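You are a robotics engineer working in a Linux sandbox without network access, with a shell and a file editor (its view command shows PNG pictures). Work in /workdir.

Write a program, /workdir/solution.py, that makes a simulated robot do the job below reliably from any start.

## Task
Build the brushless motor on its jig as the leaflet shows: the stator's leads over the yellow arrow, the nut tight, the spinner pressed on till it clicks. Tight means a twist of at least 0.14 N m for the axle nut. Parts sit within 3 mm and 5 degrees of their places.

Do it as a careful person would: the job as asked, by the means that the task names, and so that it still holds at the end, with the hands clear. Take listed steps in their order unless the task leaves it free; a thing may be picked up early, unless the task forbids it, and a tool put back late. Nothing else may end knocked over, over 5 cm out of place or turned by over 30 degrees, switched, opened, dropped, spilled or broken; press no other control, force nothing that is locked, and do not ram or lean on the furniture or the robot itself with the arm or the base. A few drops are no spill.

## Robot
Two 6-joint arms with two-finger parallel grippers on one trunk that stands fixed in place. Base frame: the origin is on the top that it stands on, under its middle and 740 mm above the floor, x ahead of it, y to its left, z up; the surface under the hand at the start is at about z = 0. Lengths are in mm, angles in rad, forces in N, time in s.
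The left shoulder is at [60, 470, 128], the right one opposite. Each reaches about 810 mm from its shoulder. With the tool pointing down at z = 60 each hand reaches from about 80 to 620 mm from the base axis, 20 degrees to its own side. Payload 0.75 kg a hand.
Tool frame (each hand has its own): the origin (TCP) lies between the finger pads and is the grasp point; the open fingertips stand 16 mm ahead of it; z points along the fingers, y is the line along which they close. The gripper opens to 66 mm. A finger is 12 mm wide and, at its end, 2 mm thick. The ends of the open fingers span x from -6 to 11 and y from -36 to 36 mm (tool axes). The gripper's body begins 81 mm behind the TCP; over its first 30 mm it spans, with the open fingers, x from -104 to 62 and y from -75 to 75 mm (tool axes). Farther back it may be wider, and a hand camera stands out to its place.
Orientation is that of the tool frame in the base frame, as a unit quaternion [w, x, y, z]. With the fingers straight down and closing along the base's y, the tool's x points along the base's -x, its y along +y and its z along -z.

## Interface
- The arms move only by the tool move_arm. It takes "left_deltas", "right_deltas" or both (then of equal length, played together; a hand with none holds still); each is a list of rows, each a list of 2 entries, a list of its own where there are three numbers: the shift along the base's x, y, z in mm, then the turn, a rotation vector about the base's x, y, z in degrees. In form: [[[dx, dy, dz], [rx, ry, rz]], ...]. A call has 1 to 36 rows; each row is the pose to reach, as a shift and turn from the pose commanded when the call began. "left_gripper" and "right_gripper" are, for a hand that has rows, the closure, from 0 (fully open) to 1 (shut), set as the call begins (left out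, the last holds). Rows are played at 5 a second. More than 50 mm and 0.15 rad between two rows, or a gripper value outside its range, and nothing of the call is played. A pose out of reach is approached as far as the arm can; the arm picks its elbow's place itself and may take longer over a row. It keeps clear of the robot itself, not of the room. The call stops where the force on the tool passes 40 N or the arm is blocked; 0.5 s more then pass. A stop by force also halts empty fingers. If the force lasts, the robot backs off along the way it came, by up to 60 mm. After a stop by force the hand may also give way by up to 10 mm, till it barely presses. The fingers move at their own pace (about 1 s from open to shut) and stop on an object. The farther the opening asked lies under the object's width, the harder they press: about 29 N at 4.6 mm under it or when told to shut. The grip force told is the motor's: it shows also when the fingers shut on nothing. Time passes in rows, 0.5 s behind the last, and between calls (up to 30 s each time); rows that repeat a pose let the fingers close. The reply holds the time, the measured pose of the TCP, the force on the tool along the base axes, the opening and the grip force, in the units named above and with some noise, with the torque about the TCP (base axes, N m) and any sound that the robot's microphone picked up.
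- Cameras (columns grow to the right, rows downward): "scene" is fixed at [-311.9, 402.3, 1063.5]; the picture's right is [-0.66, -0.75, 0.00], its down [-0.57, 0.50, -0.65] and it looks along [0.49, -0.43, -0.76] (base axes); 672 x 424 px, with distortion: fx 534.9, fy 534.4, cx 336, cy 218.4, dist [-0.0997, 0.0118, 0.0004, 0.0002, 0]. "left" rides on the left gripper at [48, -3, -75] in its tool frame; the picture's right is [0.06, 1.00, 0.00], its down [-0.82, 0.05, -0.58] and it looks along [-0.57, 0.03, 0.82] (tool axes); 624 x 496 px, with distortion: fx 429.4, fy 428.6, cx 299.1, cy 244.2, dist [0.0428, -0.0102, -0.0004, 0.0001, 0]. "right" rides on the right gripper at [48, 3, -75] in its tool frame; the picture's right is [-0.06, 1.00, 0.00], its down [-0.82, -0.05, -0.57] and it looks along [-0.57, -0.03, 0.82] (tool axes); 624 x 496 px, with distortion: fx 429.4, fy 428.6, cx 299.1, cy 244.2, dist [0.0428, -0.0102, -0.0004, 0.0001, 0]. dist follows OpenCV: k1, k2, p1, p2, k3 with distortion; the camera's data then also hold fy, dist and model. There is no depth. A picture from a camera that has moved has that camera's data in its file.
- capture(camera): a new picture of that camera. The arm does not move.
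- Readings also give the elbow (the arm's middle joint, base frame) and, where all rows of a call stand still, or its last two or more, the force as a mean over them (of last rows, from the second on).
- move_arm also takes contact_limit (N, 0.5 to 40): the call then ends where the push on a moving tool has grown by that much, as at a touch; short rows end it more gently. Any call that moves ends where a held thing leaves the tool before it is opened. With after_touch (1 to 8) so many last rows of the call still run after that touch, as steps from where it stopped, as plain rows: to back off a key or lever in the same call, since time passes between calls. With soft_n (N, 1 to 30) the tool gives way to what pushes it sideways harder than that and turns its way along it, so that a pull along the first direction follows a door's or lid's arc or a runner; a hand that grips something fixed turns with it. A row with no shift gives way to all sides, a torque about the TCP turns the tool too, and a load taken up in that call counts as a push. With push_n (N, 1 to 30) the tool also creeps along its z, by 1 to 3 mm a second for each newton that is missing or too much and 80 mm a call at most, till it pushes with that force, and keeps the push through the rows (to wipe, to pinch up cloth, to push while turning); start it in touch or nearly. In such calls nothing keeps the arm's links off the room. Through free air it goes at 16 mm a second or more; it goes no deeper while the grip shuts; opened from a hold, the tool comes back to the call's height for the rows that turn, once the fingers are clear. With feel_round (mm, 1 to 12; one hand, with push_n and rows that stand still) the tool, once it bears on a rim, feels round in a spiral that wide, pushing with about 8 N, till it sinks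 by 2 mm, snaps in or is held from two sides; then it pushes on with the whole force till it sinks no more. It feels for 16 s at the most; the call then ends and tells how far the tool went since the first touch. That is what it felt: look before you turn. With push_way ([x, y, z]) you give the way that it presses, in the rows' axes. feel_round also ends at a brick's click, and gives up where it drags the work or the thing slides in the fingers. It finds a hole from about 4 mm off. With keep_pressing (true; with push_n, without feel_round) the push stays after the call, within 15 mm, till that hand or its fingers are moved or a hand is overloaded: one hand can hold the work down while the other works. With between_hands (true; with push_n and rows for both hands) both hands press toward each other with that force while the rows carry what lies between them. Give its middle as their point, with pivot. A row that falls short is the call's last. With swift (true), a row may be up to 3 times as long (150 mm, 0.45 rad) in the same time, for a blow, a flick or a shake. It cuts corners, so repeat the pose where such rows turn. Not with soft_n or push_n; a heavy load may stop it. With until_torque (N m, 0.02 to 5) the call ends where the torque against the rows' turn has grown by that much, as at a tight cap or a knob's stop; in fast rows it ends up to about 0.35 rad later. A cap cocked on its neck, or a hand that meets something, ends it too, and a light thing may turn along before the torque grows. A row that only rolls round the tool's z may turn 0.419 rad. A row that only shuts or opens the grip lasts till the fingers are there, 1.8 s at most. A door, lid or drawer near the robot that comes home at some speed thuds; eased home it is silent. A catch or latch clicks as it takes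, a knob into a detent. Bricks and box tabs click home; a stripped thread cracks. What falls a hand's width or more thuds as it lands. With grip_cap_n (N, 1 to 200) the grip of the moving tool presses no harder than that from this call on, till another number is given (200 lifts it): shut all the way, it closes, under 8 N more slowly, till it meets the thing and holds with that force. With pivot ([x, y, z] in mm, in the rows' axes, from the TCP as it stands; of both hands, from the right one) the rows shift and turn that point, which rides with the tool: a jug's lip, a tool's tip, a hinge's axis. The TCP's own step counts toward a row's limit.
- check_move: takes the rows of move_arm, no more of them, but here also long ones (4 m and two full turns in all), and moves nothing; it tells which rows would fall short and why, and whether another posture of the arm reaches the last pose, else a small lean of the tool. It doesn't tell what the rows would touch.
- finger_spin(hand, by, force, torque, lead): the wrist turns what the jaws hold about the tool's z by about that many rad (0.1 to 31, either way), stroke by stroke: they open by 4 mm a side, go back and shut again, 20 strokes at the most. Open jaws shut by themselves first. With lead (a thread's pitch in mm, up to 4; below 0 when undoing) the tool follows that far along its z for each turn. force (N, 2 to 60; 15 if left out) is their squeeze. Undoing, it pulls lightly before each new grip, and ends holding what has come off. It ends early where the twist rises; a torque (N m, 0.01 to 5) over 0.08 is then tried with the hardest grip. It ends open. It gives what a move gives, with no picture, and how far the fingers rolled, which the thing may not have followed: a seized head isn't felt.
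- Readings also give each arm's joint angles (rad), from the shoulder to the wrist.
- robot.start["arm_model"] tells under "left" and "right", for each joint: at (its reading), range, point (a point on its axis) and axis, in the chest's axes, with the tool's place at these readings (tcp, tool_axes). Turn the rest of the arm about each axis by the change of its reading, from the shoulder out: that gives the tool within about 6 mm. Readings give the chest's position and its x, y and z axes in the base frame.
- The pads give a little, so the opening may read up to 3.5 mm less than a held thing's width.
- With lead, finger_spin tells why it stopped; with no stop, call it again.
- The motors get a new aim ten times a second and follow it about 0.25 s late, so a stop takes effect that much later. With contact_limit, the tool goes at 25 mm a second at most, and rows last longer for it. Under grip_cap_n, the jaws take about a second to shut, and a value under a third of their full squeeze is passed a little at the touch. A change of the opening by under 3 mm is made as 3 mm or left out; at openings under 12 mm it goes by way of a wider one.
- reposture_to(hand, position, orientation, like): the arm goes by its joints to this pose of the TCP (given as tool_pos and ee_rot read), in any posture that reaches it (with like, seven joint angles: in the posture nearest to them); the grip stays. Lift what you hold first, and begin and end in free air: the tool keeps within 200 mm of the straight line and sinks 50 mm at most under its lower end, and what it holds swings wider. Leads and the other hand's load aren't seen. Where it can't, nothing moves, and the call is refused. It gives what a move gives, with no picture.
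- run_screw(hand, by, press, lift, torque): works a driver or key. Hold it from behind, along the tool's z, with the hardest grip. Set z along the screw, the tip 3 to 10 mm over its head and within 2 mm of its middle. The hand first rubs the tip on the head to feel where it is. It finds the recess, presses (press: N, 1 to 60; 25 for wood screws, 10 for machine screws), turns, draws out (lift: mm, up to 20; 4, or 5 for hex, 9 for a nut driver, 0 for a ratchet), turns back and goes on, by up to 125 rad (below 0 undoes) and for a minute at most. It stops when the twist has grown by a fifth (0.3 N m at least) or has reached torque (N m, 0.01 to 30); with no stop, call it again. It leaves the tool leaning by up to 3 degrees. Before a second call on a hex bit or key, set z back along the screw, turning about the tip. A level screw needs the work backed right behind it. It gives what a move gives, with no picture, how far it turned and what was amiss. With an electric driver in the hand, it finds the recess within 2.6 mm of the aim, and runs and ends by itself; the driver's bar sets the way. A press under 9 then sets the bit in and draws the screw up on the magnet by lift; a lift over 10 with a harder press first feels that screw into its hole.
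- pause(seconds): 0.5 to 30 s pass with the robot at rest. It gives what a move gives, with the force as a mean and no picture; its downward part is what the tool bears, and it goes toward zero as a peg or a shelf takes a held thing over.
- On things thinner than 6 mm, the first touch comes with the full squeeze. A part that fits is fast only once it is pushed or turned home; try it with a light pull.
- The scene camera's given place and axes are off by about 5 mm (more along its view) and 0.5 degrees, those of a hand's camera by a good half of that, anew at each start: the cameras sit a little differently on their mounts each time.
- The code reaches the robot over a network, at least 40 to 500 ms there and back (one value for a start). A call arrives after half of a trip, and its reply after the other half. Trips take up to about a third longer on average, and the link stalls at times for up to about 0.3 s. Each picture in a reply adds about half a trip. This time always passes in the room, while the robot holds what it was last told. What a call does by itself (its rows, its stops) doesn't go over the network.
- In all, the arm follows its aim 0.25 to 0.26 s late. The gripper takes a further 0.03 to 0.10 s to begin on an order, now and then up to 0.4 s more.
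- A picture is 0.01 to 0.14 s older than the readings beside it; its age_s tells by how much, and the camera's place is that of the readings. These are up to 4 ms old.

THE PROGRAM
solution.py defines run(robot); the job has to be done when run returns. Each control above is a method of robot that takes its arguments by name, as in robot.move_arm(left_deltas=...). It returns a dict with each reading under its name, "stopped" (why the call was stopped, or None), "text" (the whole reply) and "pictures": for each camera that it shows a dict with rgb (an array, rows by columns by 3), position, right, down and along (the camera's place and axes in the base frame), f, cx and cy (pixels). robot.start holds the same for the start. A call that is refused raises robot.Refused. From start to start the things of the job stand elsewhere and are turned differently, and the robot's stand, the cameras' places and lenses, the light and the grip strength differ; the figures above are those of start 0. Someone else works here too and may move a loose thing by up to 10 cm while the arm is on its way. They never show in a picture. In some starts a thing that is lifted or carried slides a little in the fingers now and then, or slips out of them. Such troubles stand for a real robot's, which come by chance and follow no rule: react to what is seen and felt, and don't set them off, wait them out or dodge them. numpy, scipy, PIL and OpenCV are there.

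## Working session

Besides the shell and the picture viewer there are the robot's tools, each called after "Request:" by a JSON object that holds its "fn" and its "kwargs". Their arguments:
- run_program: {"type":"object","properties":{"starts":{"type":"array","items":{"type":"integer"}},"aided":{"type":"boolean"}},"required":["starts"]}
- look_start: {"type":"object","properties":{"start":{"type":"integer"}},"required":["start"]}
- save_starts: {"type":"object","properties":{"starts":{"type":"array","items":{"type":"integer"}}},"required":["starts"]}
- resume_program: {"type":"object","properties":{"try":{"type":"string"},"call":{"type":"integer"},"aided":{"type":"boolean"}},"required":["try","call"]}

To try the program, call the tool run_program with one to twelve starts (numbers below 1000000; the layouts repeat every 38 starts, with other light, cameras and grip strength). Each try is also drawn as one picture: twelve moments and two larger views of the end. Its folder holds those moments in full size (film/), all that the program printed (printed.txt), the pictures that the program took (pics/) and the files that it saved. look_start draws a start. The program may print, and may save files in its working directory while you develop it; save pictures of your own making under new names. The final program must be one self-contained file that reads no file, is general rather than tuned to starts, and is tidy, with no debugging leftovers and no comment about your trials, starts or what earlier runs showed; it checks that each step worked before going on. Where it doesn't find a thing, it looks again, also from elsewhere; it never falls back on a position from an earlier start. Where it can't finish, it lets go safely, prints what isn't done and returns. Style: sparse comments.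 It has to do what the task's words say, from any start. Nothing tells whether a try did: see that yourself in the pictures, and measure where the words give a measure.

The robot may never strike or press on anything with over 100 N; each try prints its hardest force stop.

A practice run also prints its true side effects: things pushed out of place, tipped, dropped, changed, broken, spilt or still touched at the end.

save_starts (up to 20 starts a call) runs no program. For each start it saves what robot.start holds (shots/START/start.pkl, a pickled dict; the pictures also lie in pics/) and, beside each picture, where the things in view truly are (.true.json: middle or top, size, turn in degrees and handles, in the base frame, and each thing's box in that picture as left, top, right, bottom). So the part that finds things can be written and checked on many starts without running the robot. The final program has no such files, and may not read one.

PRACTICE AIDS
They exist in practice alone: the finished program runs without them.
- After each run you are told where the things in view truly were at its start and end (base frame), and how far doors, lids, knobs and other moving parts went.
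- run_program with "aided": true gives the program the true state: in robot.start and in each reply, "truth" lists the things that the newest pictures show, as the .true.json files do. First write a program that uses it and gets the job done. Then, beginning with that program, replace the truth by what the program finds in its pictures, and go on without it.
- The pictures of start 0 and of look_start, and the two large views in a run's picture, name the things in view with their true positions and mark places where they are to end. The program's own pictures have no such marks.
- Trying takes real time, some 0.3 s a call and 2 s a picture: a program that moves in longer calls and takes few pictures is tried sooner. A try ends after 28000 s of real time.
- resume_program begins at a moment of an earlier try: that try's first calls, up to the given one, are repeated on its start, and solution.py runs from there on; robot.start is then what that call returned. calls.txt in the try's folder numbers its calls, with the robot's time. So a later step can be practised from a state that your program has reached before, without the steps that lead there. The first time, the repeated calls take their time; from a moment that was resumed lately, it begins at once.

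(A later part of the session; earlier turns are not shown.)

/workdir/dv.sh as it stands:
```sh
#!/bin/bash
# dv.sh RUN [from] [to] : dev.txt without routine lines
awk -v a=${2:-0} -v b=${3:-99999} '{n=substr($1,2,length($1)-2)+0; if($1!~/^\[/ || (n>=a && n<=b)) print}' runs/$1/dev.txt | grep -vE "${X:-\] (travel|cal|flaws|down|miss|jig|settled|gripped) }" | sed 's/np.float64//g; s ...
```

```bash
cd /workdir && X='\] (cal|flaws|settled|gripped|travel|jig) ' ./dv.sh 032_start101 97 215 | cut -c1-140 | head -70
```

```text
[100] locate stator 84 1.0 [-1.6 -3.3 -4.5  1.5  4.1 -4.7] truth [ 2.2  1.6 -1.6] T17/17
[100] grasps [(3.9, 21, 61), (4.2, 22, 61), (4.4, 21, 61), (5.1, 13, 61), (5.2, 28, 61), (5.3, 29, 61), (6.2, 21, 61), (6.3, 31, 61), (6.6, 
[104] take stator 73 0.83 [-0.0 -1.6 -0.6 -0.0  0.3 -0.1] truth [ 1.9  2.4 -1.4] T17/17
[106] take stator 129 0.76 [ 0.2  0.4 -0.3  0.1 -0.2 -0.2] truth [ 2.   2.  -1.5] T17/17
[121] hold stator 44.8 112 0.84 [  0.1   0.9   0.5   0.3   0.5 -29.5] truth [-0.6  6.8 -2.4] T17/18
[124] hold stator 44.5 111 0.85 [ 0.1 -0.2  0.1  0.1  0.1  2.4] truth [-2.   6.   0.2] T1/0
[124] miss [ 1.7  2.4 18.5 -0.3  0.2  2.7]
[126] hold stator 44.5 107 0.82 [ 0.1 -0.1 -0.1  0.0 -0.1  0.0] truth [-1.8  5.4  0.8] T0/0
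[126] miss [-0.5 -0.7  1.1 -0.2 -0.2 -0.2]
[127] down 61.75 True [-0.6 -0.4 61.9  0.0 -0.2  0.4] [0.7 0.0 2.2] 44.5 None
[128] down 54.75 True [-1.3 -0.0 54.6  0.0  0.4  0.1] [1.8 0.4 2.1] 44.5 None
[129] down 47.75 True [-0.3  0.2 46.9 -0.0  0.0 -0.1] [1.4 0.5 3.1] 44.5 None
[130] down 40.75 True [-0.5 -0.2 40.8 -0.1  0.0 -0.1] [ 2.0 -0.1  2.8] 44.5 None
[131] down 33.75 True [ 0.9  0.2 34.9 -0.2  0.0 -0.2] [1.7 0.3 1.9] 44.5 None
[132] down 26.75 True [ 1.1 -0.0 27.1  0.1 -0.4 -0.0] [-1.6 -1.8  1.2] 44.5 None
[133] down 22.1 True [-0.4  0.0 22.0  0.2 -0.2 -0.1] [ 1.0 -0.3  2.6] 44.5 None
[134] hold stator 44.5 95 0.73 [-0.0 -0.0  0.0 -0.1  0.1 -0.0] truth [-1.4  5.8  0.1] T0/0
[134] miss [-0.1 -0.1  1.0  0.1 -0.2  0.1]
[135] down 19.13 True [-0.4 -0.2 19.7  0.2  0.0  0.0] [2.3 0.5 2.7] 44.5 None
[136] down 16.13 True [-0.5 -0.1 17.9 -0.0 -0.2 -0.3] [1.2 0.1 6.5] 44.5 None
[137] down 13.13 True [-0.9 -0.5 17.6 -0.2 -0.2 -0.5] [-1.3 -2.5  9.3] 44.5 None
[138] hold stator 44.5 98 0.75 [ 0.1 -0.1  0.1 -1.1 -1.1  0.4] truth [-1.9  6.1  0.5] T2/2
[138] miss [-0.5 -0.7 -3.8 -1.4 -1.3  0.1]
[143] hold stator 44.5 94 0.72 [ 0.0 -0.0  0.1 -0.3 -0.2  0.2] truth [-1.5  5.8  0.9] T1/1
[143] miss [ 0.1 -0.1 -0.4 -0.6 -0.5 -0.3]
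[144] down 17.7 True [-0.8 -0.2 17.7 -0.3 -0.2 -0.4] [-2.5 -1.6  5.5] 44.5 None
[145] down 14.7 True [-1.1 -0.2 17.2 -0.5  0.2 -0.0] [ 3.8  0.7 10.7] 44.5 None
[146] hold stator 44.5 98 0.75 [ 0.2 -0.2  0.2 -1.4 -1.2  0.4] truth [-1.2  5.3  0.8] T3/2
[146] miss [-0.9 -0.2 -3.7 -1.9 -1.1  0.8]
[153] hold stator 44.5 53 0.78 [ 0.0 -0.0 -0.0 -0.2 -0.2  0.1] truth [-1.6  5.7  0.3] T1/1
[153] miss [ 0.2 -0.1 -1.1 -0.6 -0.5  0.3]
[154] down 16.98 True [-0.7  0.5 17.5 -0.2  0.1 -0.5] [8.0 3.4 2.5] 44.5 None
[155] down 13.98 True [-0.4  0.5 17.5 -0.3  0.2 -0.1] [-5.4 -4.9  6.2] 44.5 None
[156] down 10.98 True [-1.0  0.0 16.0 -0.7 -0.1 -0.3] [-0.1 -4.6 14.7] 44.5 None
[157] hold stator 44.5 52 0.76 [ 1.4 -1.9  0.4 -5.2 -3.6  1.7] truth [-2.3  6.8  0.7] T7/7
[157] miss [ 0.4 -1.5 -4.8 -5.9 -3.7  1.3]
[161] hold stator 44.5 56 0.82 [-0.1  0.0  0.1 -0.2 -0.0 -0.0] truth [-1.6  6.4  0.3] T1/1
[161] miss [ 0.1  0.1  0.0 -0.2  0.2 -0.4]
[162] down 18.11 True [ 0.4  0.5 16.9  0.2 -0.0  0.2] [-6.3 -4.3  2.2] 44.5 None
[163] down 15.11 True [-0.0 -0.5 16.6 -0.2 -0.1 -0.1] [ 1.6 -0.9 11.7] 44.5 None
[164] down 12.11 True [-0.4 -0.2 16.1 -0.3 -0.0 -0.3] [ 1.2 -2.7 15.6] 44.5 None
[165] hold stator 44.5 54 0.79 [ 0.1 -0.0  0.6 -2.3 -1.3  0.4] truth [-1.3  6.6 -0.1] T3/3
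[165] miss [-0.0 -0.4 -4.2 -2.7 -1.5  0.1]
[172] hold stator 44.5 52 0.76 [ 0.0 -0.1  0.2 -1.3 -0.7  0.2] truth [-1.2  5.6  0.4] T2/2
[172] miss [ 0.8 -0.2  0.0 -2.0 -0.9 -0.3]
[181] hold stator 44.5 51 0.75 [-0.0  0.0  0.0 -0.3 -0.0 -0.1] truth [-1.6  6.2 -0.1] T1/1
[181] miss [-0.2  0.2 -0.3 -0.9 -0.1 -0.6]
[182] down 17.84 True [ 0.3  0.0 17.3  0.2 -0.4 -0.5] [-6.7 -6.5  5.3] 44.5 None
[183] down 14.84 True [ 0.1 -1.4 17.2 -0.4 -0.2  0.0] [ 0.8 -1.0 12.6] 44.5 None
[183] TROUBLE the stator does not go down the axle
[188] down 18.04 True [-0.1 -0.1 16.1  0.4  0.5 -0.1] [ 1.4 -1.0  3.3] 44.5 None
[189] down 11.04 True [-0.0 -0.3 11.0 -0.1  0.1 -0.2] [1.7 1.3 3.3] 44.5 None
[190] down 4.04 True [-1.0  0.3  5.7  0.2  0.1  0.2] [ 1.6 -0.6  2.6] 44.5 None
[191] down 0.54 True [ 1.5 -0.0  1.3  0.0 -0.6  0.0] [1.2 0.1 2.5] 44.5 None
[192] down -2.96 True [ 0.8 -0.5 -0.6 -0.4 -0.4  0.1] [-2.7  0.6  8.4] 44.5 None
[201] locate stator 78 1.0 [ 5.5  3.1 -0.2  0.6 -0.2 29.1] truth [-4.5 -1.9 -0.7] T0/0
[201] grasps [(1.2, 0, 61), (1.3, 7, 61), (1.3, 8, 61), (1.4, 0, 61), (1.6, 7, 61), (1.6, 8, 61), (1.8, 0, 61), (1.9, 7, 61), (2.1, 0, 61), 
[205] take stator 5 0.06 [-12.2   7.4  -0.5  -1.1   3.5   0.6] truth [41.1 42.4 -1. ] T3/0
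[205] TROUBLE the stator is not where it was
[214] locate stator 0 0.0 [0.0 0.0 0.0 0.0 0.0 0.0] truth [60.  44.2  0.3] T0/0
```

```bash
cd /workdir && wc -l src/* && cat build.sh && ls runs | tail -20
```

```text
   113 src/10_geometry.py
   255 src/20_picture.py
    71 src/30_jig.py
   191 src/40_parts.py
   312 src/50_hand.py
   131 src/60_room.py
    86 src/62_scene.py
   114 src/63_search.py
   263 src/65_moves.py
   215 src/70_bench.py
   191 src/75_handling.py
   208 src/80_job.py
  2150 total
#!/bin/bash
# build.sh final | build.sh [dev files]; lines ending in "#dev" are dropped from the final build
cd /workdir
if [ "$1" = final ]; then cat src/*.py | grep -v '#dev$' > solution.py; else cat src/*.py "$@" > solution.py; fi
python3 -c "import ast;ast.parse(open('solution.py').read())"
030_start86
030_start87
030_start88
030_start89
031_start126
031_start90
031_start91
031_start92
031_start93
031_start94
031_start95
031_start96
032_start100
032_start101
032_start102
032_start103
032_start104
032_start97
032_start98
032_start99
```

```bash
cd /workdir && cat src/75_handling.py
```

```text
# ---------------------------------------------------------------- handling

class Handler(Bench):
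    """Takes, carries and sets down parts."""

    def take(self, hand, part, options):
        """Grips a loose part by the first grasp that the arm can get to, and lifts it."""
        T = self.loose[part]
        for _, grasp, opening in options:
            hand.grip(opening)
            if self.travel(hand, T @ grasp @ shift(-Z * HOVER), [T @ grasp]):
                break
        else:
            self.tried += [T @ options[0][1], T @ options[-1][1]]
            raise Trouble(f"there is no way to the {part.name}")
        self.tried.append(T @ grasp)
        for span, back in ((12, 5), (4, 0)):
            fit = recognise(hand.look(), part, T, span, 2, 0.08)
            say("take", part.name, fit.hits, fit.quality, offset(T, fit.pose) * DEG, "truth", truth(part, fit.pose)) #dev
            if fit.quality < part.least_match or norm(offset(T, fit.pose)[3:]) > 0.6:
                raise Trouble(f"the {part.name} is not where it was")
            T = fit.pose
            if back:
                hand.slide(T @ grasp @ shift(-Z * back))
        ok = hand.settle(T @ grasp, 0.9, 0.9, 0.025, (PAD, 0, 13))
        say("settled", ok, offset(T @ grasp, hand.tool()) * DEG, hand.force) #dev
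        if norm(offset(T @ grasp, hand.tool())[:3]) > 3 or hand.is_pushed():
            raise Trouble(f"the fingers met something beside the {part.name}")
        hand.grip(0, grip_cap_n=200)
        say("gripped", hand.width, hand.reply[hand.side + "_grasp_force"], offset(T @ grasp, hand.tool()) * DEG, hand.force) #dev
        self.unset_part(part)
        hand.part, hand.held = part, inv(hand.tool()) @ T
        self.lift_clear(hand)
        self.check_hold(hand, hand.look())

    def lift_clear(self, hand):
        """Lifts the held part off what it lies on, and off the axle if it is round it."""
        foot = (hand.tool() @ hand.held - self.jig)[:3, 3]
        hand.slide(shift(Z * max(28, (AXLE_TOP + 12 - foot[2]) * (norm(foot[:2]) < 20))) @ hand.tool())

    def check_hold(self, hand, picture):
        """Sees how the part now sits between the fingers."""
        part, tool = hand.part, hand.tool()
        T = tool @ hand.held
        kept = Fit([picture], part.shape, T, leeway(part, T, 0.25, 0.5, 0.02), (3, 2, 2))
        fit = recognise(picture, part, T, 6, 2.5, 0.08)
        if fit.quality < 0.6:
            fit = best_fit([fit, recognise(picture, part, T, 12, 5, 0.25)])
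        if kept.quality > 0.5 and kept.score > fit.score - 0.07:
            fit = kept
        say("hold", part.name, hand.width, fit.hits, fit.quality, offset(hand.held, inv(tool) @ fit.pose) * DEG, "truth", truth(part, fit.pose)) #dev
        if fit.quality < part.least_match:
            raise Trouble(f"the {part.name} has turned in the hand")
        hand.held = inv(tool) @ fit.pose

    def bring(self, hand, goal):
        """Carries the held part to above the best of a goal's poses, and gives that pose."""
        for _, place in best_places(hand, self.room, hand.part, hand.held, goal, 4):
            tool = place @ inv(hand.held)
            if self.travel(hand, shift(Z * goal.rise) @ tool, [tool]):
                return place
        raise Trouble(f"there is no way to take the {hand.part.name} down")

    def lower(self, hand, place, end, step=7):
        """Takes the held part straight down to a height over its place, or till it bears; gives its height."""
        def height():
            return (hand.tool() @ hand.held - place)[2, 3]

        aim = height()
        while aim > end:
            aim = max(aim - (step if aim > 10 else min(step, 3.5)), end)
            free = hand.slide(shift(Z * aim) @ place @ inv(hand.held), 3)
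            say("down", aim, free, offset(place, hand.tool() @ hand.held) * DEG, hand.force, hand.width, hand.reply["stopped"]) #dev
            if not free or hand.force[2] > 6.5 and height() > aim + 1.8:
                break
        return height()

    def release(self, hand):
        """Lets go of the held part and draws the fingers clear; gives the part's pose."""
        part, T = hand.part, hand.tool() @ hand.held
        hand.part = None
        hand.grip(min(66, part.breadth(inv(hand.held)) + 14))
        self.room.solids[part] = part_solids(part, T)
        hand.slide(shift(Z * (60 if part is SPINNER else 30)) @ hand.tool())
        return T

    def set_down(self, hand, place):
        room = self.room.gaps(place @ inv(hand.held), gripper_balls(round(hand.width)), [hand.part]).min()
        self.lower(hand, place, max(-4, 1 - room))

    def set_aside(self, hand, goal):
        part, place = hand.part, self.bring(hand, goal)
        self.set_down(hand, place)
        while isinstance(goal, TurnOver) and hand is self.right and tilt(place) > 0.8:
            rising = place[:3, 2 if is_lying(place) else 0]  # On the way over, a stator's leads have to go up.
            way = 1 if np.cross(rising, Z) @ hand.tool()[:3, 1] < 0 else -1
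            place = self.tip_over(hand, place, way * (np.pi / 2 if is_lying(place) else np.pi - part.lying))
        self.set_part(part, self.release(hand))

    def lean_over(self, hand, point, yaw, end):
        start = np.arcsin(hand.tool()[:3, 2] @ heading(yaw))
        for lean in np.linspace(start, end, int(abs(end - start) / 0.55) + 2):
            if not hand.slide(pinching(point, yaw, lean)):
                raise Trouble("there is no room to turn the hand")

    def tip_over(self, hand, place, angle):
        """Grips a part that has just been set down anew from one side and tips it over; gives its new pose."""
        part, hand.part = hand.part, None
        yaw, point, lean = azimuth(hand.tool()[:3, 1]) - np.pi / 2, pinch_point(part, place), TIPPING[int(angle < 0)]
        hand.grip(min(66, 2 * part.radius + 10))
        self.lean_over(hand, point + Z * 6, yaw, lean)
        hand.settle(pinching(point, yaw, lean), 1.2, 1.2, 0.03, PADS)
        hand.grip(0, grip_cap_n=200)
        say("regrip", hand.width, hand.force) #dev
        hand.part, hand.held = part, inv(hand.tool()) @ place
        self.lean_over(hand, point + Z * (part.radius + 8), yaw, lean + angle)
        spot = shift((place - part.resting(place[:3, :3]))[:3, 3])
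        place = spot @ part.resting(rot(heading(yaw - np.pi / 2) * angle) @ place[:3, :3])
        self.set_down(hand, place)
        return place

    def fetch(self, part):
        """Takes a part in the right hand, shifting it first if it lies badly."""
        for shifts in range(6):
            T = self.locate(part)
            options = [] if is_tumbled(part, T) else best_grasps(
                self.right, self.room, part, T, OnAxle(self.jig, part), self.tried)
            say("grasps", [(round(float(c), 1), round(float(np.degrees(slant(T @ g)))), o) for c, g, o in options]) #dev
            cost = options[0][0] - (5 if part is SPINNER else 0) if options else np.inf
            if options and (shifts or cost < 4.5) or not self.shift_part(part, cost - 2):
                if not options:
                    self.doubt(part)
                    raise Trouble(f"neither hand can take the {part.name} where it lies")
                return self.take(self.right, part, options)
        raise Trouble(f"the {part.name} cannot be taken")

    def shift_part(self, part, limit):
        """Moves a part to where the right hand can take it well, if that costs less than a limit."""
        T, plans = self.loose[part], []
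        for hand, extra in ((self.right, 0), (self.left, 6 if is_tumbled(part, T) else 1.5)):
            if is_tumbled(part, T):
                rest = part.resting(T[:3, :3] @ swing(upward(part, T), T[2, :3]))
                goals = [(TurnOver(hand, self.room, part, T), 0), (SetAside(free_spots(hand, self.room, part, 5), rest), 20)]
            else:
                goals = [(goal, 0) for goal in asides(hand, self.room, part)]
            for goal, more in goals:
                options = best_grasps(hand, self.room, part, T, goal, self.tried) if len(goal.spots) else []
                say("shift", hand.side, type(goal).__name__, len(goal.spots), [(round(float(c), 1), round(float(np.degrees(slant(T @ g)))), o) for c, g, o in options]) #dev
                if options and options[0][0] + extra + more < limit:
                    plans.append((-options[0][0] - extra - more, hand, goal, options))
        if plans:
            _, hand, goal, options = highest(plans)
            self.ready(hand)
            self.take(hand, part, options)
            self.set_aside(hand, goal)
            self.ready(self.right)
        return bool(plans)

    def free_hands(self):
        """Sets down what a hand still holds and backs it away."""
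        for hand in (self.left, self.right):
            if part := hand.part:
                self.lift_clear(hand)
                for goal in asides(hand, self.room, part):
                    if hand.part:
                        with contextlib.suppress(Trouble):
                            self.set_aside(hand, goal)
                if hand.part:
                    self.put_back(hand)
            elif hand.tool()[2, 3] < 150:
                hand.grip(min(66, hand.width + 12))
                hand.slide(hand.tool() @ shift(-Z * HOVER))

    def recover(self, part):
        if part not in self.loose:
            self.last_seen[part] = min((hand.tool()[:3, 3] for hand in (self.left, self.right)), key=lambda P: P[2])
        self.free_hands()
        self.ready(self.right)
        if picture := self.view(self.right, apply(self.jig, Z * 35), [(turn, 0.1, 230) for turn in TURNS]):
            self.sight_jig(picture)

    def put_back(self, hand):
        """Returns the held part to where it was taken from, or else lowers it straight down."""
        part, place = hand.part, self.tried[-1] @ hand.held
        if not self.travel(hand, shift(Z * 30) @ self.tried[-1]):
            place = hand.tool() @ hand.held
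            place[2, 3] = 0
        self.lower(hand, place, -3)
        self.set_part(part, self.release(hand))
```

```bash
cd /workdir && cat src/40_parts.py src/63_search.py
```

```text
# ---------------------------------------------------------------- the parts
# A part's frame lies in the middle of its foot, with z along its bore.

def stator_coils():
    ends, sides = [], []
    for angle in (np.arange(12) + 0.5) * np.pi / 6:
        u, v = heading(angle), heading(angle + np.pi / 2)
        ends.append(line(u * 20.9 - 2 * v, u * 20.9 + 2 * v, 2, u, COPPER))
        ends.append(line(u * 13.75 - 2 * v + Z * 0.3, u * 13.75 + 2 * v + Z * 0.3, 2, -u, COPPER))
        for side in (v, -v):
            sides.append(line(u * 16 + side * 3.44, u * 19 + side * 3.44, 2, side, COPPER))
    return np.concatenate(ends), np.concatenate(sides)


COIL_ENDS, COIL_SIDES = stator_coils()
LEADS = np.concatenate([line((26, 5.77, 2.66), (35, 5.77, 2.66), 8, Y, BLUE),
                        line((26, -5.77, 2.66), (35, -5.77, 2.66), 8, -Y, RED)])


def either_end(eye, height, face, side=None):
    """The edges of a face, on whichever end shows; from the side, those of an outline too."""
    elevation = unit(eye - Z * height / 2)[2]
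    face = face + np.outer([height * (elevation > 0), 0, 0, 0], Z)
    edges = [face[:len(face) * (abs(elevation) > 0.25)]]
    return np.concatenate(edges + ([outline(side, ANY, eye)] if side and abs(elevation) < 0.5 else []))


def stator_shape(eye):
    coils = np.concatenate([COIL_ENDS, turned_away(COIL_SIDES, eye - Z * 18)])
    leads = LEADS[~behind(LEADS[:, 0], eye, 23.5, 0, 18)] if abs(unit(eye)[2]) > 0.5 else LEADS[:0]
    return np.concatenate([either_end(eye, 17.7, coils, [(23, 2), (23, 16)]), leads])


def bearing_shape(eye):
    return either_end(eye, 8, np.concatenate([arc(11.23, 0, 36, RED), bore(7.48, 0, 24, RED)]), [(13, 0), (13, 8)])


def spacer_shape(eye, colour=BRASS):
    return np.concatenate([outline([(8, 0), (8, 8.6)], colour, eye, 1.5),
                           either_end(eye, 8.6, turned_away(bore(5.2, 0, 20, colour), eye))])


def bell_shape(eye):
    if unit(eye - Z * 20)[2] < 0.45:
        band = arc(28.24, 14.5, 60, BLUE)
        band = band[(unit(eye - band[:, 0]) * band[:, 2]).sum(1) > 0.2]
        band[:, 2] = -Z
        return np.concatenate([band, stepped_outline([(28.24, 0, 19.2), (16.47, 19.2, 41)], ANY, eye, 3)])
    ring = arc(28.24, 19.2, 48, BLUE)
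    return np.concatenate([ring[~behind(ring[:, 0], eye, 18, 19.2, 41)], bore(8.31, 41, 24, ANY),
                           turned_away(arc(16.47, 41, 36, ANY), eye, 0.05), flanks(16.47, 27, 38, 4, ANY, eye)])


def collar_shape(eye):
    return np.concatenate([stepped_outline([(7, 0, 3.3), (11.02, 3.3, 10)], RED, eye),
                           either_end(eye, 10, turned_away(bore(5.31, 0, 20, RED), eye))])


def nut_shape(eye):
    edges = outline([(12.03, 0), (12.03, 12.5)], DARK, eye)
    edges[abs(edges[:, 0, 2] - 12.5 * (eye[2] > 6)) < 0.1, 3] = ANY  # The face that shows may glint.
    return edges


SPINNER_PROFILE = [(19.8, 0), (19.5, 18.5), (18.1, 29.5), (13.3, 41.2), (6, 48.7), (0.5, 51.3)]


def spinner_shape(eye):
    edges = outline(SPINNER_PROFILE, ANY, eye, 2.5)
    return np.concatenate([edges, arc(16.8, 0, 36, DARK)]) if eye[2] < -25 else edges


PAD = 3.6  # The middle of the finger pads lies this far toward the camera from the tool's axis.
PADS = np.array([PAD, 0, 12])


class Part:
    """waist is the width that the fingers grip, tips how far over its foot they end, seat its foot's height."""

    def __init__(self, name, shape, radius, height, waist, tips, seat):
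        self.name, self.shape, self.radius, self.height = name, shape, radius, height
        self.waist, self.tips, self.seat = waist, tips, seat
        self.middle, self.lying, self.least_match = Z * height / 2, np.pi / 2, 0.5
        self.bulk, self.profile = [(radius, 0, height)], [(radius, 0), (radius, height)]

    def breadth(self, grasp):
        if abs(grasp[2, 1]) > 0.7:
            return self.height
        return 2 * self.radius if self is BELL and apply(grasp, PADS)[2] < 18 else self.waist

    def resting(self, R):
        """The pose with these axes that has its lowest point at z = 0 and its middle over the origin."""
        depth = max(r * norm(R[2, :2]) - (z - self.height / 2) * R[2, 2] for r, z in self.profile)
        return pose(R, Z * depth) @ shift(-self.middle)


STATOR = Part("stator", stator_shape, 23.5, 18, 46, 6.5, 25.4)
LOWER_BEARING = Part("lower bearing", bearing_shape, 13, 8, 26, 2.5, 43)
SPACER = Part("spacer", spacer_shape, 8, 9, 16, 2.5, 51)
UPPER_BEARING = Part("upper bearing", bearing_shape, 13, 8, 26, 2.5, 60)
BELL = Part("rotor bell", bell_shape, 28.3, 41, 33, 25, 29.4)
COLLAR = Part("collar", collar_shape, 11, 10, 22, 4.2, 68.4)
NUT = Part("nut", nut_shape, 12.2, 13, 24, 3, 79)
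SPINNER = Part("spinner", spinner_shape, 19.8, 51.3, 39, 7, 65)
BELL.bulk, BELL.profile = [(28.3, 0, 20), (16.5, 20, 41)], [(28.3, 0), (28.3, 20), (16.5, 41)]
BELL.lying = 2.08
NUT.least_match = 0.4  # Its knurled outline is not quite round.
SPINNER.profile = SPINNER_PROFILE
PARTS = [STATOR, LOWER_BEARING, SPACER, UPPER_BEARING, BELL, COLLAR, NUT, SPINNER]
PLAIN = (SPACER, COLLAR, NUT)  # Their outlines hardly tell a lean.


def turned(T, part, angle):
    """A part's pose after a turn about the vertical through its middle."""
    middle = apply(T, part.middle)
    return pose(rot(Z * angle), middle) @ shift(-middle) @ T


def spun(T, count=24):
    return np.array([T @ pose(rot(Z * 2 * np.pi * k / count)) for k in range(count)])


def overturned(T, height):
    """A pose turned upside down about a level of its own."""
    return T @ pose(rot(X * np.pi), Z * 2 * height)


def is_lying(T):
    return abs(T[2, 2]) < 0.75


def is_tumbled(part, T):
    """Whether a part has to be turned before it can go on the axle; the spinner is turned on the way."""
    return part is not SPINNER and (is_lying(T) or T[2, 2] < 0)


def lead_signal(picture, T):
    """How plainly the blue, yellow and red leads show where a stator at T has them."""
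    along, across, lead = np.meshgrid([27, 29.5, 32, 34.5, 36.5], [-1.5, 0, 1.5], [3.85, 0, -3.85])
    pixels = picture.project(np.stack([along, across + lead, 0 * along + 2.66 + np.sign(T[2, 2])], -1), T)
    blue, yellow, red = np.moveaxis(sample(picture.rgb, pixels), 2, 0)
    signal = np.minimum((blue - yellow) @ BLUE, (red - yellow) @ RED) / (yellow.mean(-1) + 20)
    return np.sort(signal * picture.shows(pixels).all(-1), 1)[:, -2].max()


def by_leads(pictures, T, doubt=0.3):
    """Which of a stator's like poses its leads show; T itself unless another is plainly better."""
    poses = np.concatenate([spun(T, 12), spun(overturned(T, 8.85), 12)])
    signals = np.array([max(lead_signal(picture, S) for picture in pictures) for S in poses])
    return poses[signals.argmax()] if signals.max() > signals[0] + doubt else T


def which_way_up(picture, part, T):
    """The pose of a standing nut or collar, whose underside shows by the shade in its bore."""
    level, radii, limit = (6.25, (2, 9), 0.4) if part is NUT else (6.65, (6.4, 9.3), 0.88)
    up, down = sorted([T, overturned(T, level)], key=tilt)
    inner, outer = (sample(picture.rgb, picture.project(arc(r, part.height, 24, ANY)[:, 0], up)) for r in radii)
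    return down if np.percentile((inner / (outer + 0.1))[:, 0], 20) < limit else up


def leeway(part, T, sideways, rise, lean):
    """How far a fit may stray from T, in the part's axes."""
    if part in PLAIN and not is_lying(T):
        lean = 0.015
    return [*norm(T[:3, :3].T * [sideways, sideways, rise]), lean, lean, 0.15 if part is STATOR else 1e-3]


def recognise(picture, part, T, span, rise, lean):
    """The best fit of a part within span mm sideways of T; its height and lean may be about so far off."""
    slack = leeway(part, T, 4, rise, lean)
    angles = (0, 0.16, -0.16) if part in (STATOR, SPINNER) or is_lying(T) else [0]

    def best(kept, guesses):
        slid = [best_shift(picture, part.shape, turned(S, part, angle), span)[1] for S in guesses for angle in angles]
        return best_fit(Fit([picture], part.shape, S, slack, (7, 5, 3, 2, 2)) for S in [kept, *slid])

    fit = best(T, [T])
    if fit.quality < 0.8 and (lean > 0.1 or part not in PLAIN):
        other = best(fit.pose, [nudged(T, [0, 0, 0, *heading(k * np.pi / 3) * 1.2 * lean]) for k in range(6)])
        fit = other if other.score > fit.score + 0.08 * (part in PLAIN) else fit
    if part in PLAIN and 0.03 < tilt(fit.pose) < 0.6 and lean > 0.1:
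        level = pose(swing(fit.pose[:3, 2], Z) @ fit.pose[:3, :3], apply(fit.pose, part.middle) - part.middle)
        other = best(level, [level])
        fit = other if other.score > fit.score - 0.04 else fit
    if part is STATOR and not is_lying(T):
        return Fit([picture], part.shape, by_leads([picture], fit.pose), slack, (3, 2, 2))
    fit.pose = pose(swing(T[:3, 2], fit.pose[:3, 2]) @ T[:3, :3], fit.pose[:3, 3])
    return fit



# ---------------------------------------------------------------- finding the parts

def tipped(angle, count):
    return [rot(heading(2 * np.pi * k / count) * angle) for k in range(count)]


def usual_rests(part):
    if part is SPINNER:
        return tipped(np.pi / 2, 16)
    return [rot(Z * yaw) for yaw in ((0, 0.17, 0.35) if part is STATOR else (0,))]


def odd_rests(part):
    if part is SPINNER:
        return [np.eye(3)] + tipped(2.0, 16)
    return [lean @ R for lean in tipped(0.3, 6) for R in usual_rests(part)]


def tumbled_rests(part):
    if part is SPINNER:
        return []
    ends_alike = part not in (BELL, COLLAR)
    lying = tipped(part.lying, 16)[:8 if ends_alike else 16]
    return [R @ S for R in lying for S in usual_rests(part)] + [rot(X * np.pi)] * (part is BELL)


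def best_views(pictures, point, radius, count):
    """The pictures that show a place best."""
    ranked = []
    for picture in pictures:
        ray = picture.eye - point
        shown = picture.shows(picture.project(point + radius * heading(np.arange(8) * np.pi / 4))).mean()
        if shown > 0.6 and ray[2] > 0.55 * norm(ray):
            ranked.append((shown ** 2 * ray[2] / norm(ray) ** 2, picture))
    return [picture for _, picture in sorted(ranked, key=lambda view: -view[0])[:count]]


def is_plain(picture, point, span):
    pixels = picture.project(point + lattice((-span, -span, 0), (span, span, 0), 2))
    return (abs(sample(np.abs(picture.slopes(tuple(ANY))), pixels)) * picture.shows(pixels) > 5).sum() < 12


def is_vacant(room, part, T):
    skip = ["table", "boards", "pegs", "jig", part] + ["rails"] * (not is_tumbled(part, T))
    return room.gaps(np.eye(4), np.array([[*apply(T, part.middle), 0]]), skip).min() > 0.3 * part.height


def scan(pictures, room, part, rests, tiles):
    """The likeliest poses of a part among tiles of the table, apart from each other and from known things."""
    coarse = {picture: picture.reduced(2) if part is SPINNER else picture for picture in pictures}
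    found = []
    for P in tiles:
        P = P + Z * room.ground(P)
        for picture in best_views(pictures, P, 25, 3):
            if not is_plain(picture, P + Z * 10, 40):
                found += [(*best_shift(coarse[picture], part.shape, shift(P) @ T, 36), picture) for T in rests]
    found.sort(key=lambda candidate: -candidate[0])
    reaches = (8, 5, 3, 2) if part is SPINNER else (4, 3, 2)
    fits = (Fit([picture], part.shape, T, leeway(part, T, 5, 6, 0.15), reaches)
            for score, T, picture in found if score > 0.12 and is_vacant(room, part, T))
    chosen = []
    for fit in sorted(itertools.islice(fits, 40 + 10 * len(rests)), key=lambda fit: -fit.score):
        if all(norm(apply(fit.pose - T, part.middle)) > 18 for T in chosen):
            chosen.append(fit.pose)
    return chosen[:6]


def confirm(pictures, room, part, T):
    """How well a part near T shows in the pictures together, and its pose."""
    views = best_views(pictures, apply(T, part.middle), part.radius, 4)
    if not views:
        return 0, T
    starts = [T, best_fit(recognise(picture, part, T, 10, 6, 0.15) for picture in views).pose]
    ray = unit(views[0].eye - T[:3, 3])
    T = best_fit(Fit(views, part.shape, shift(ray * step) @ S, leeway(part, T, 8, 8, 0.15), (6, 4, 3, 2))
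                 for S in starts for step in (-9, 0, 9, 18)).pose
    if part is STATOR:
        T = by_leads(views, T, 0)
    fits = [Fit([picture], part.shape, T, leeway(part, T, 1.5, 1, 0.01), (4, 3, 2)) for picture in views]
    score = sum(fit.hits for fit in fits) / (sum(fit.visible for fit in fits) + 20)
    return score, room.grounded(part, T, views[0].eye)


def find_part(pictures, room, part, tiles, mistaken, dropped):
    """Scores and poses for a part, best first; places where it was sought in vain count for less."""
    found = []
    for rests, doubt in ((usual_rests, 0), (odd_rests, 0.06), (tumbled_rests, 0.06))[:2 + dropped]:
        for T in scan(pictures, room, part, [part.resting(R) for R in rests(part)], tiles):
            score, T = confirm(pictures, room, part, T)
            if is_vacant(room, part, T):
                misses = sum(norm(T[:3, 3] - P) < 20 for P in mistaken)
                found.append((score - doubt - 0.15 * min(misses, 2), T))
        found.sort(key=lambda candidate: -candidate[0])
        if found and found[0][0] > 0.7:
            break
    say("find", part.name, [(round(float(v), 2), apply(T, part.middle).round()) for v, T in found[:3]]) #dev
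    return found


def on_axle(pictures, part, seat):
    """The best fit of a part anywhere on the axle; the pictures are posed in the jig's frame."""
    top = seat[2, 3] + part.height
    views = [picture.without(np.eye(4), 5, top + 3, AXLE_TOP) if top < AXLE_TOP - 3 else picture for picture in pictures]
    slack = leeway(part, seat, 1.5, 3, 0.05)
    shape = functools.partial(spacer_shape, colour=BRASS_ON_RED) if part is SPACER else part.shape
    fit = Fit(views, shape, seat, slack, (6, 4, 3, 2, 2))
    if fit.quality < 0.75:
        starts = [recognise(view, part, shift(Z * up) @ seat, 4, 5, 0.2).pose for view in views for up in (6, 15, 28)]
        fit = best_fit([fit] + [Fit(views, shape, T, slack, (5, 3, 2, 2)) for T in starts if norm(T[:2, 3]) < 8])
    if part is STATOR:
        fit.pose = by_leads(views, fit.pose)
    return fit
```

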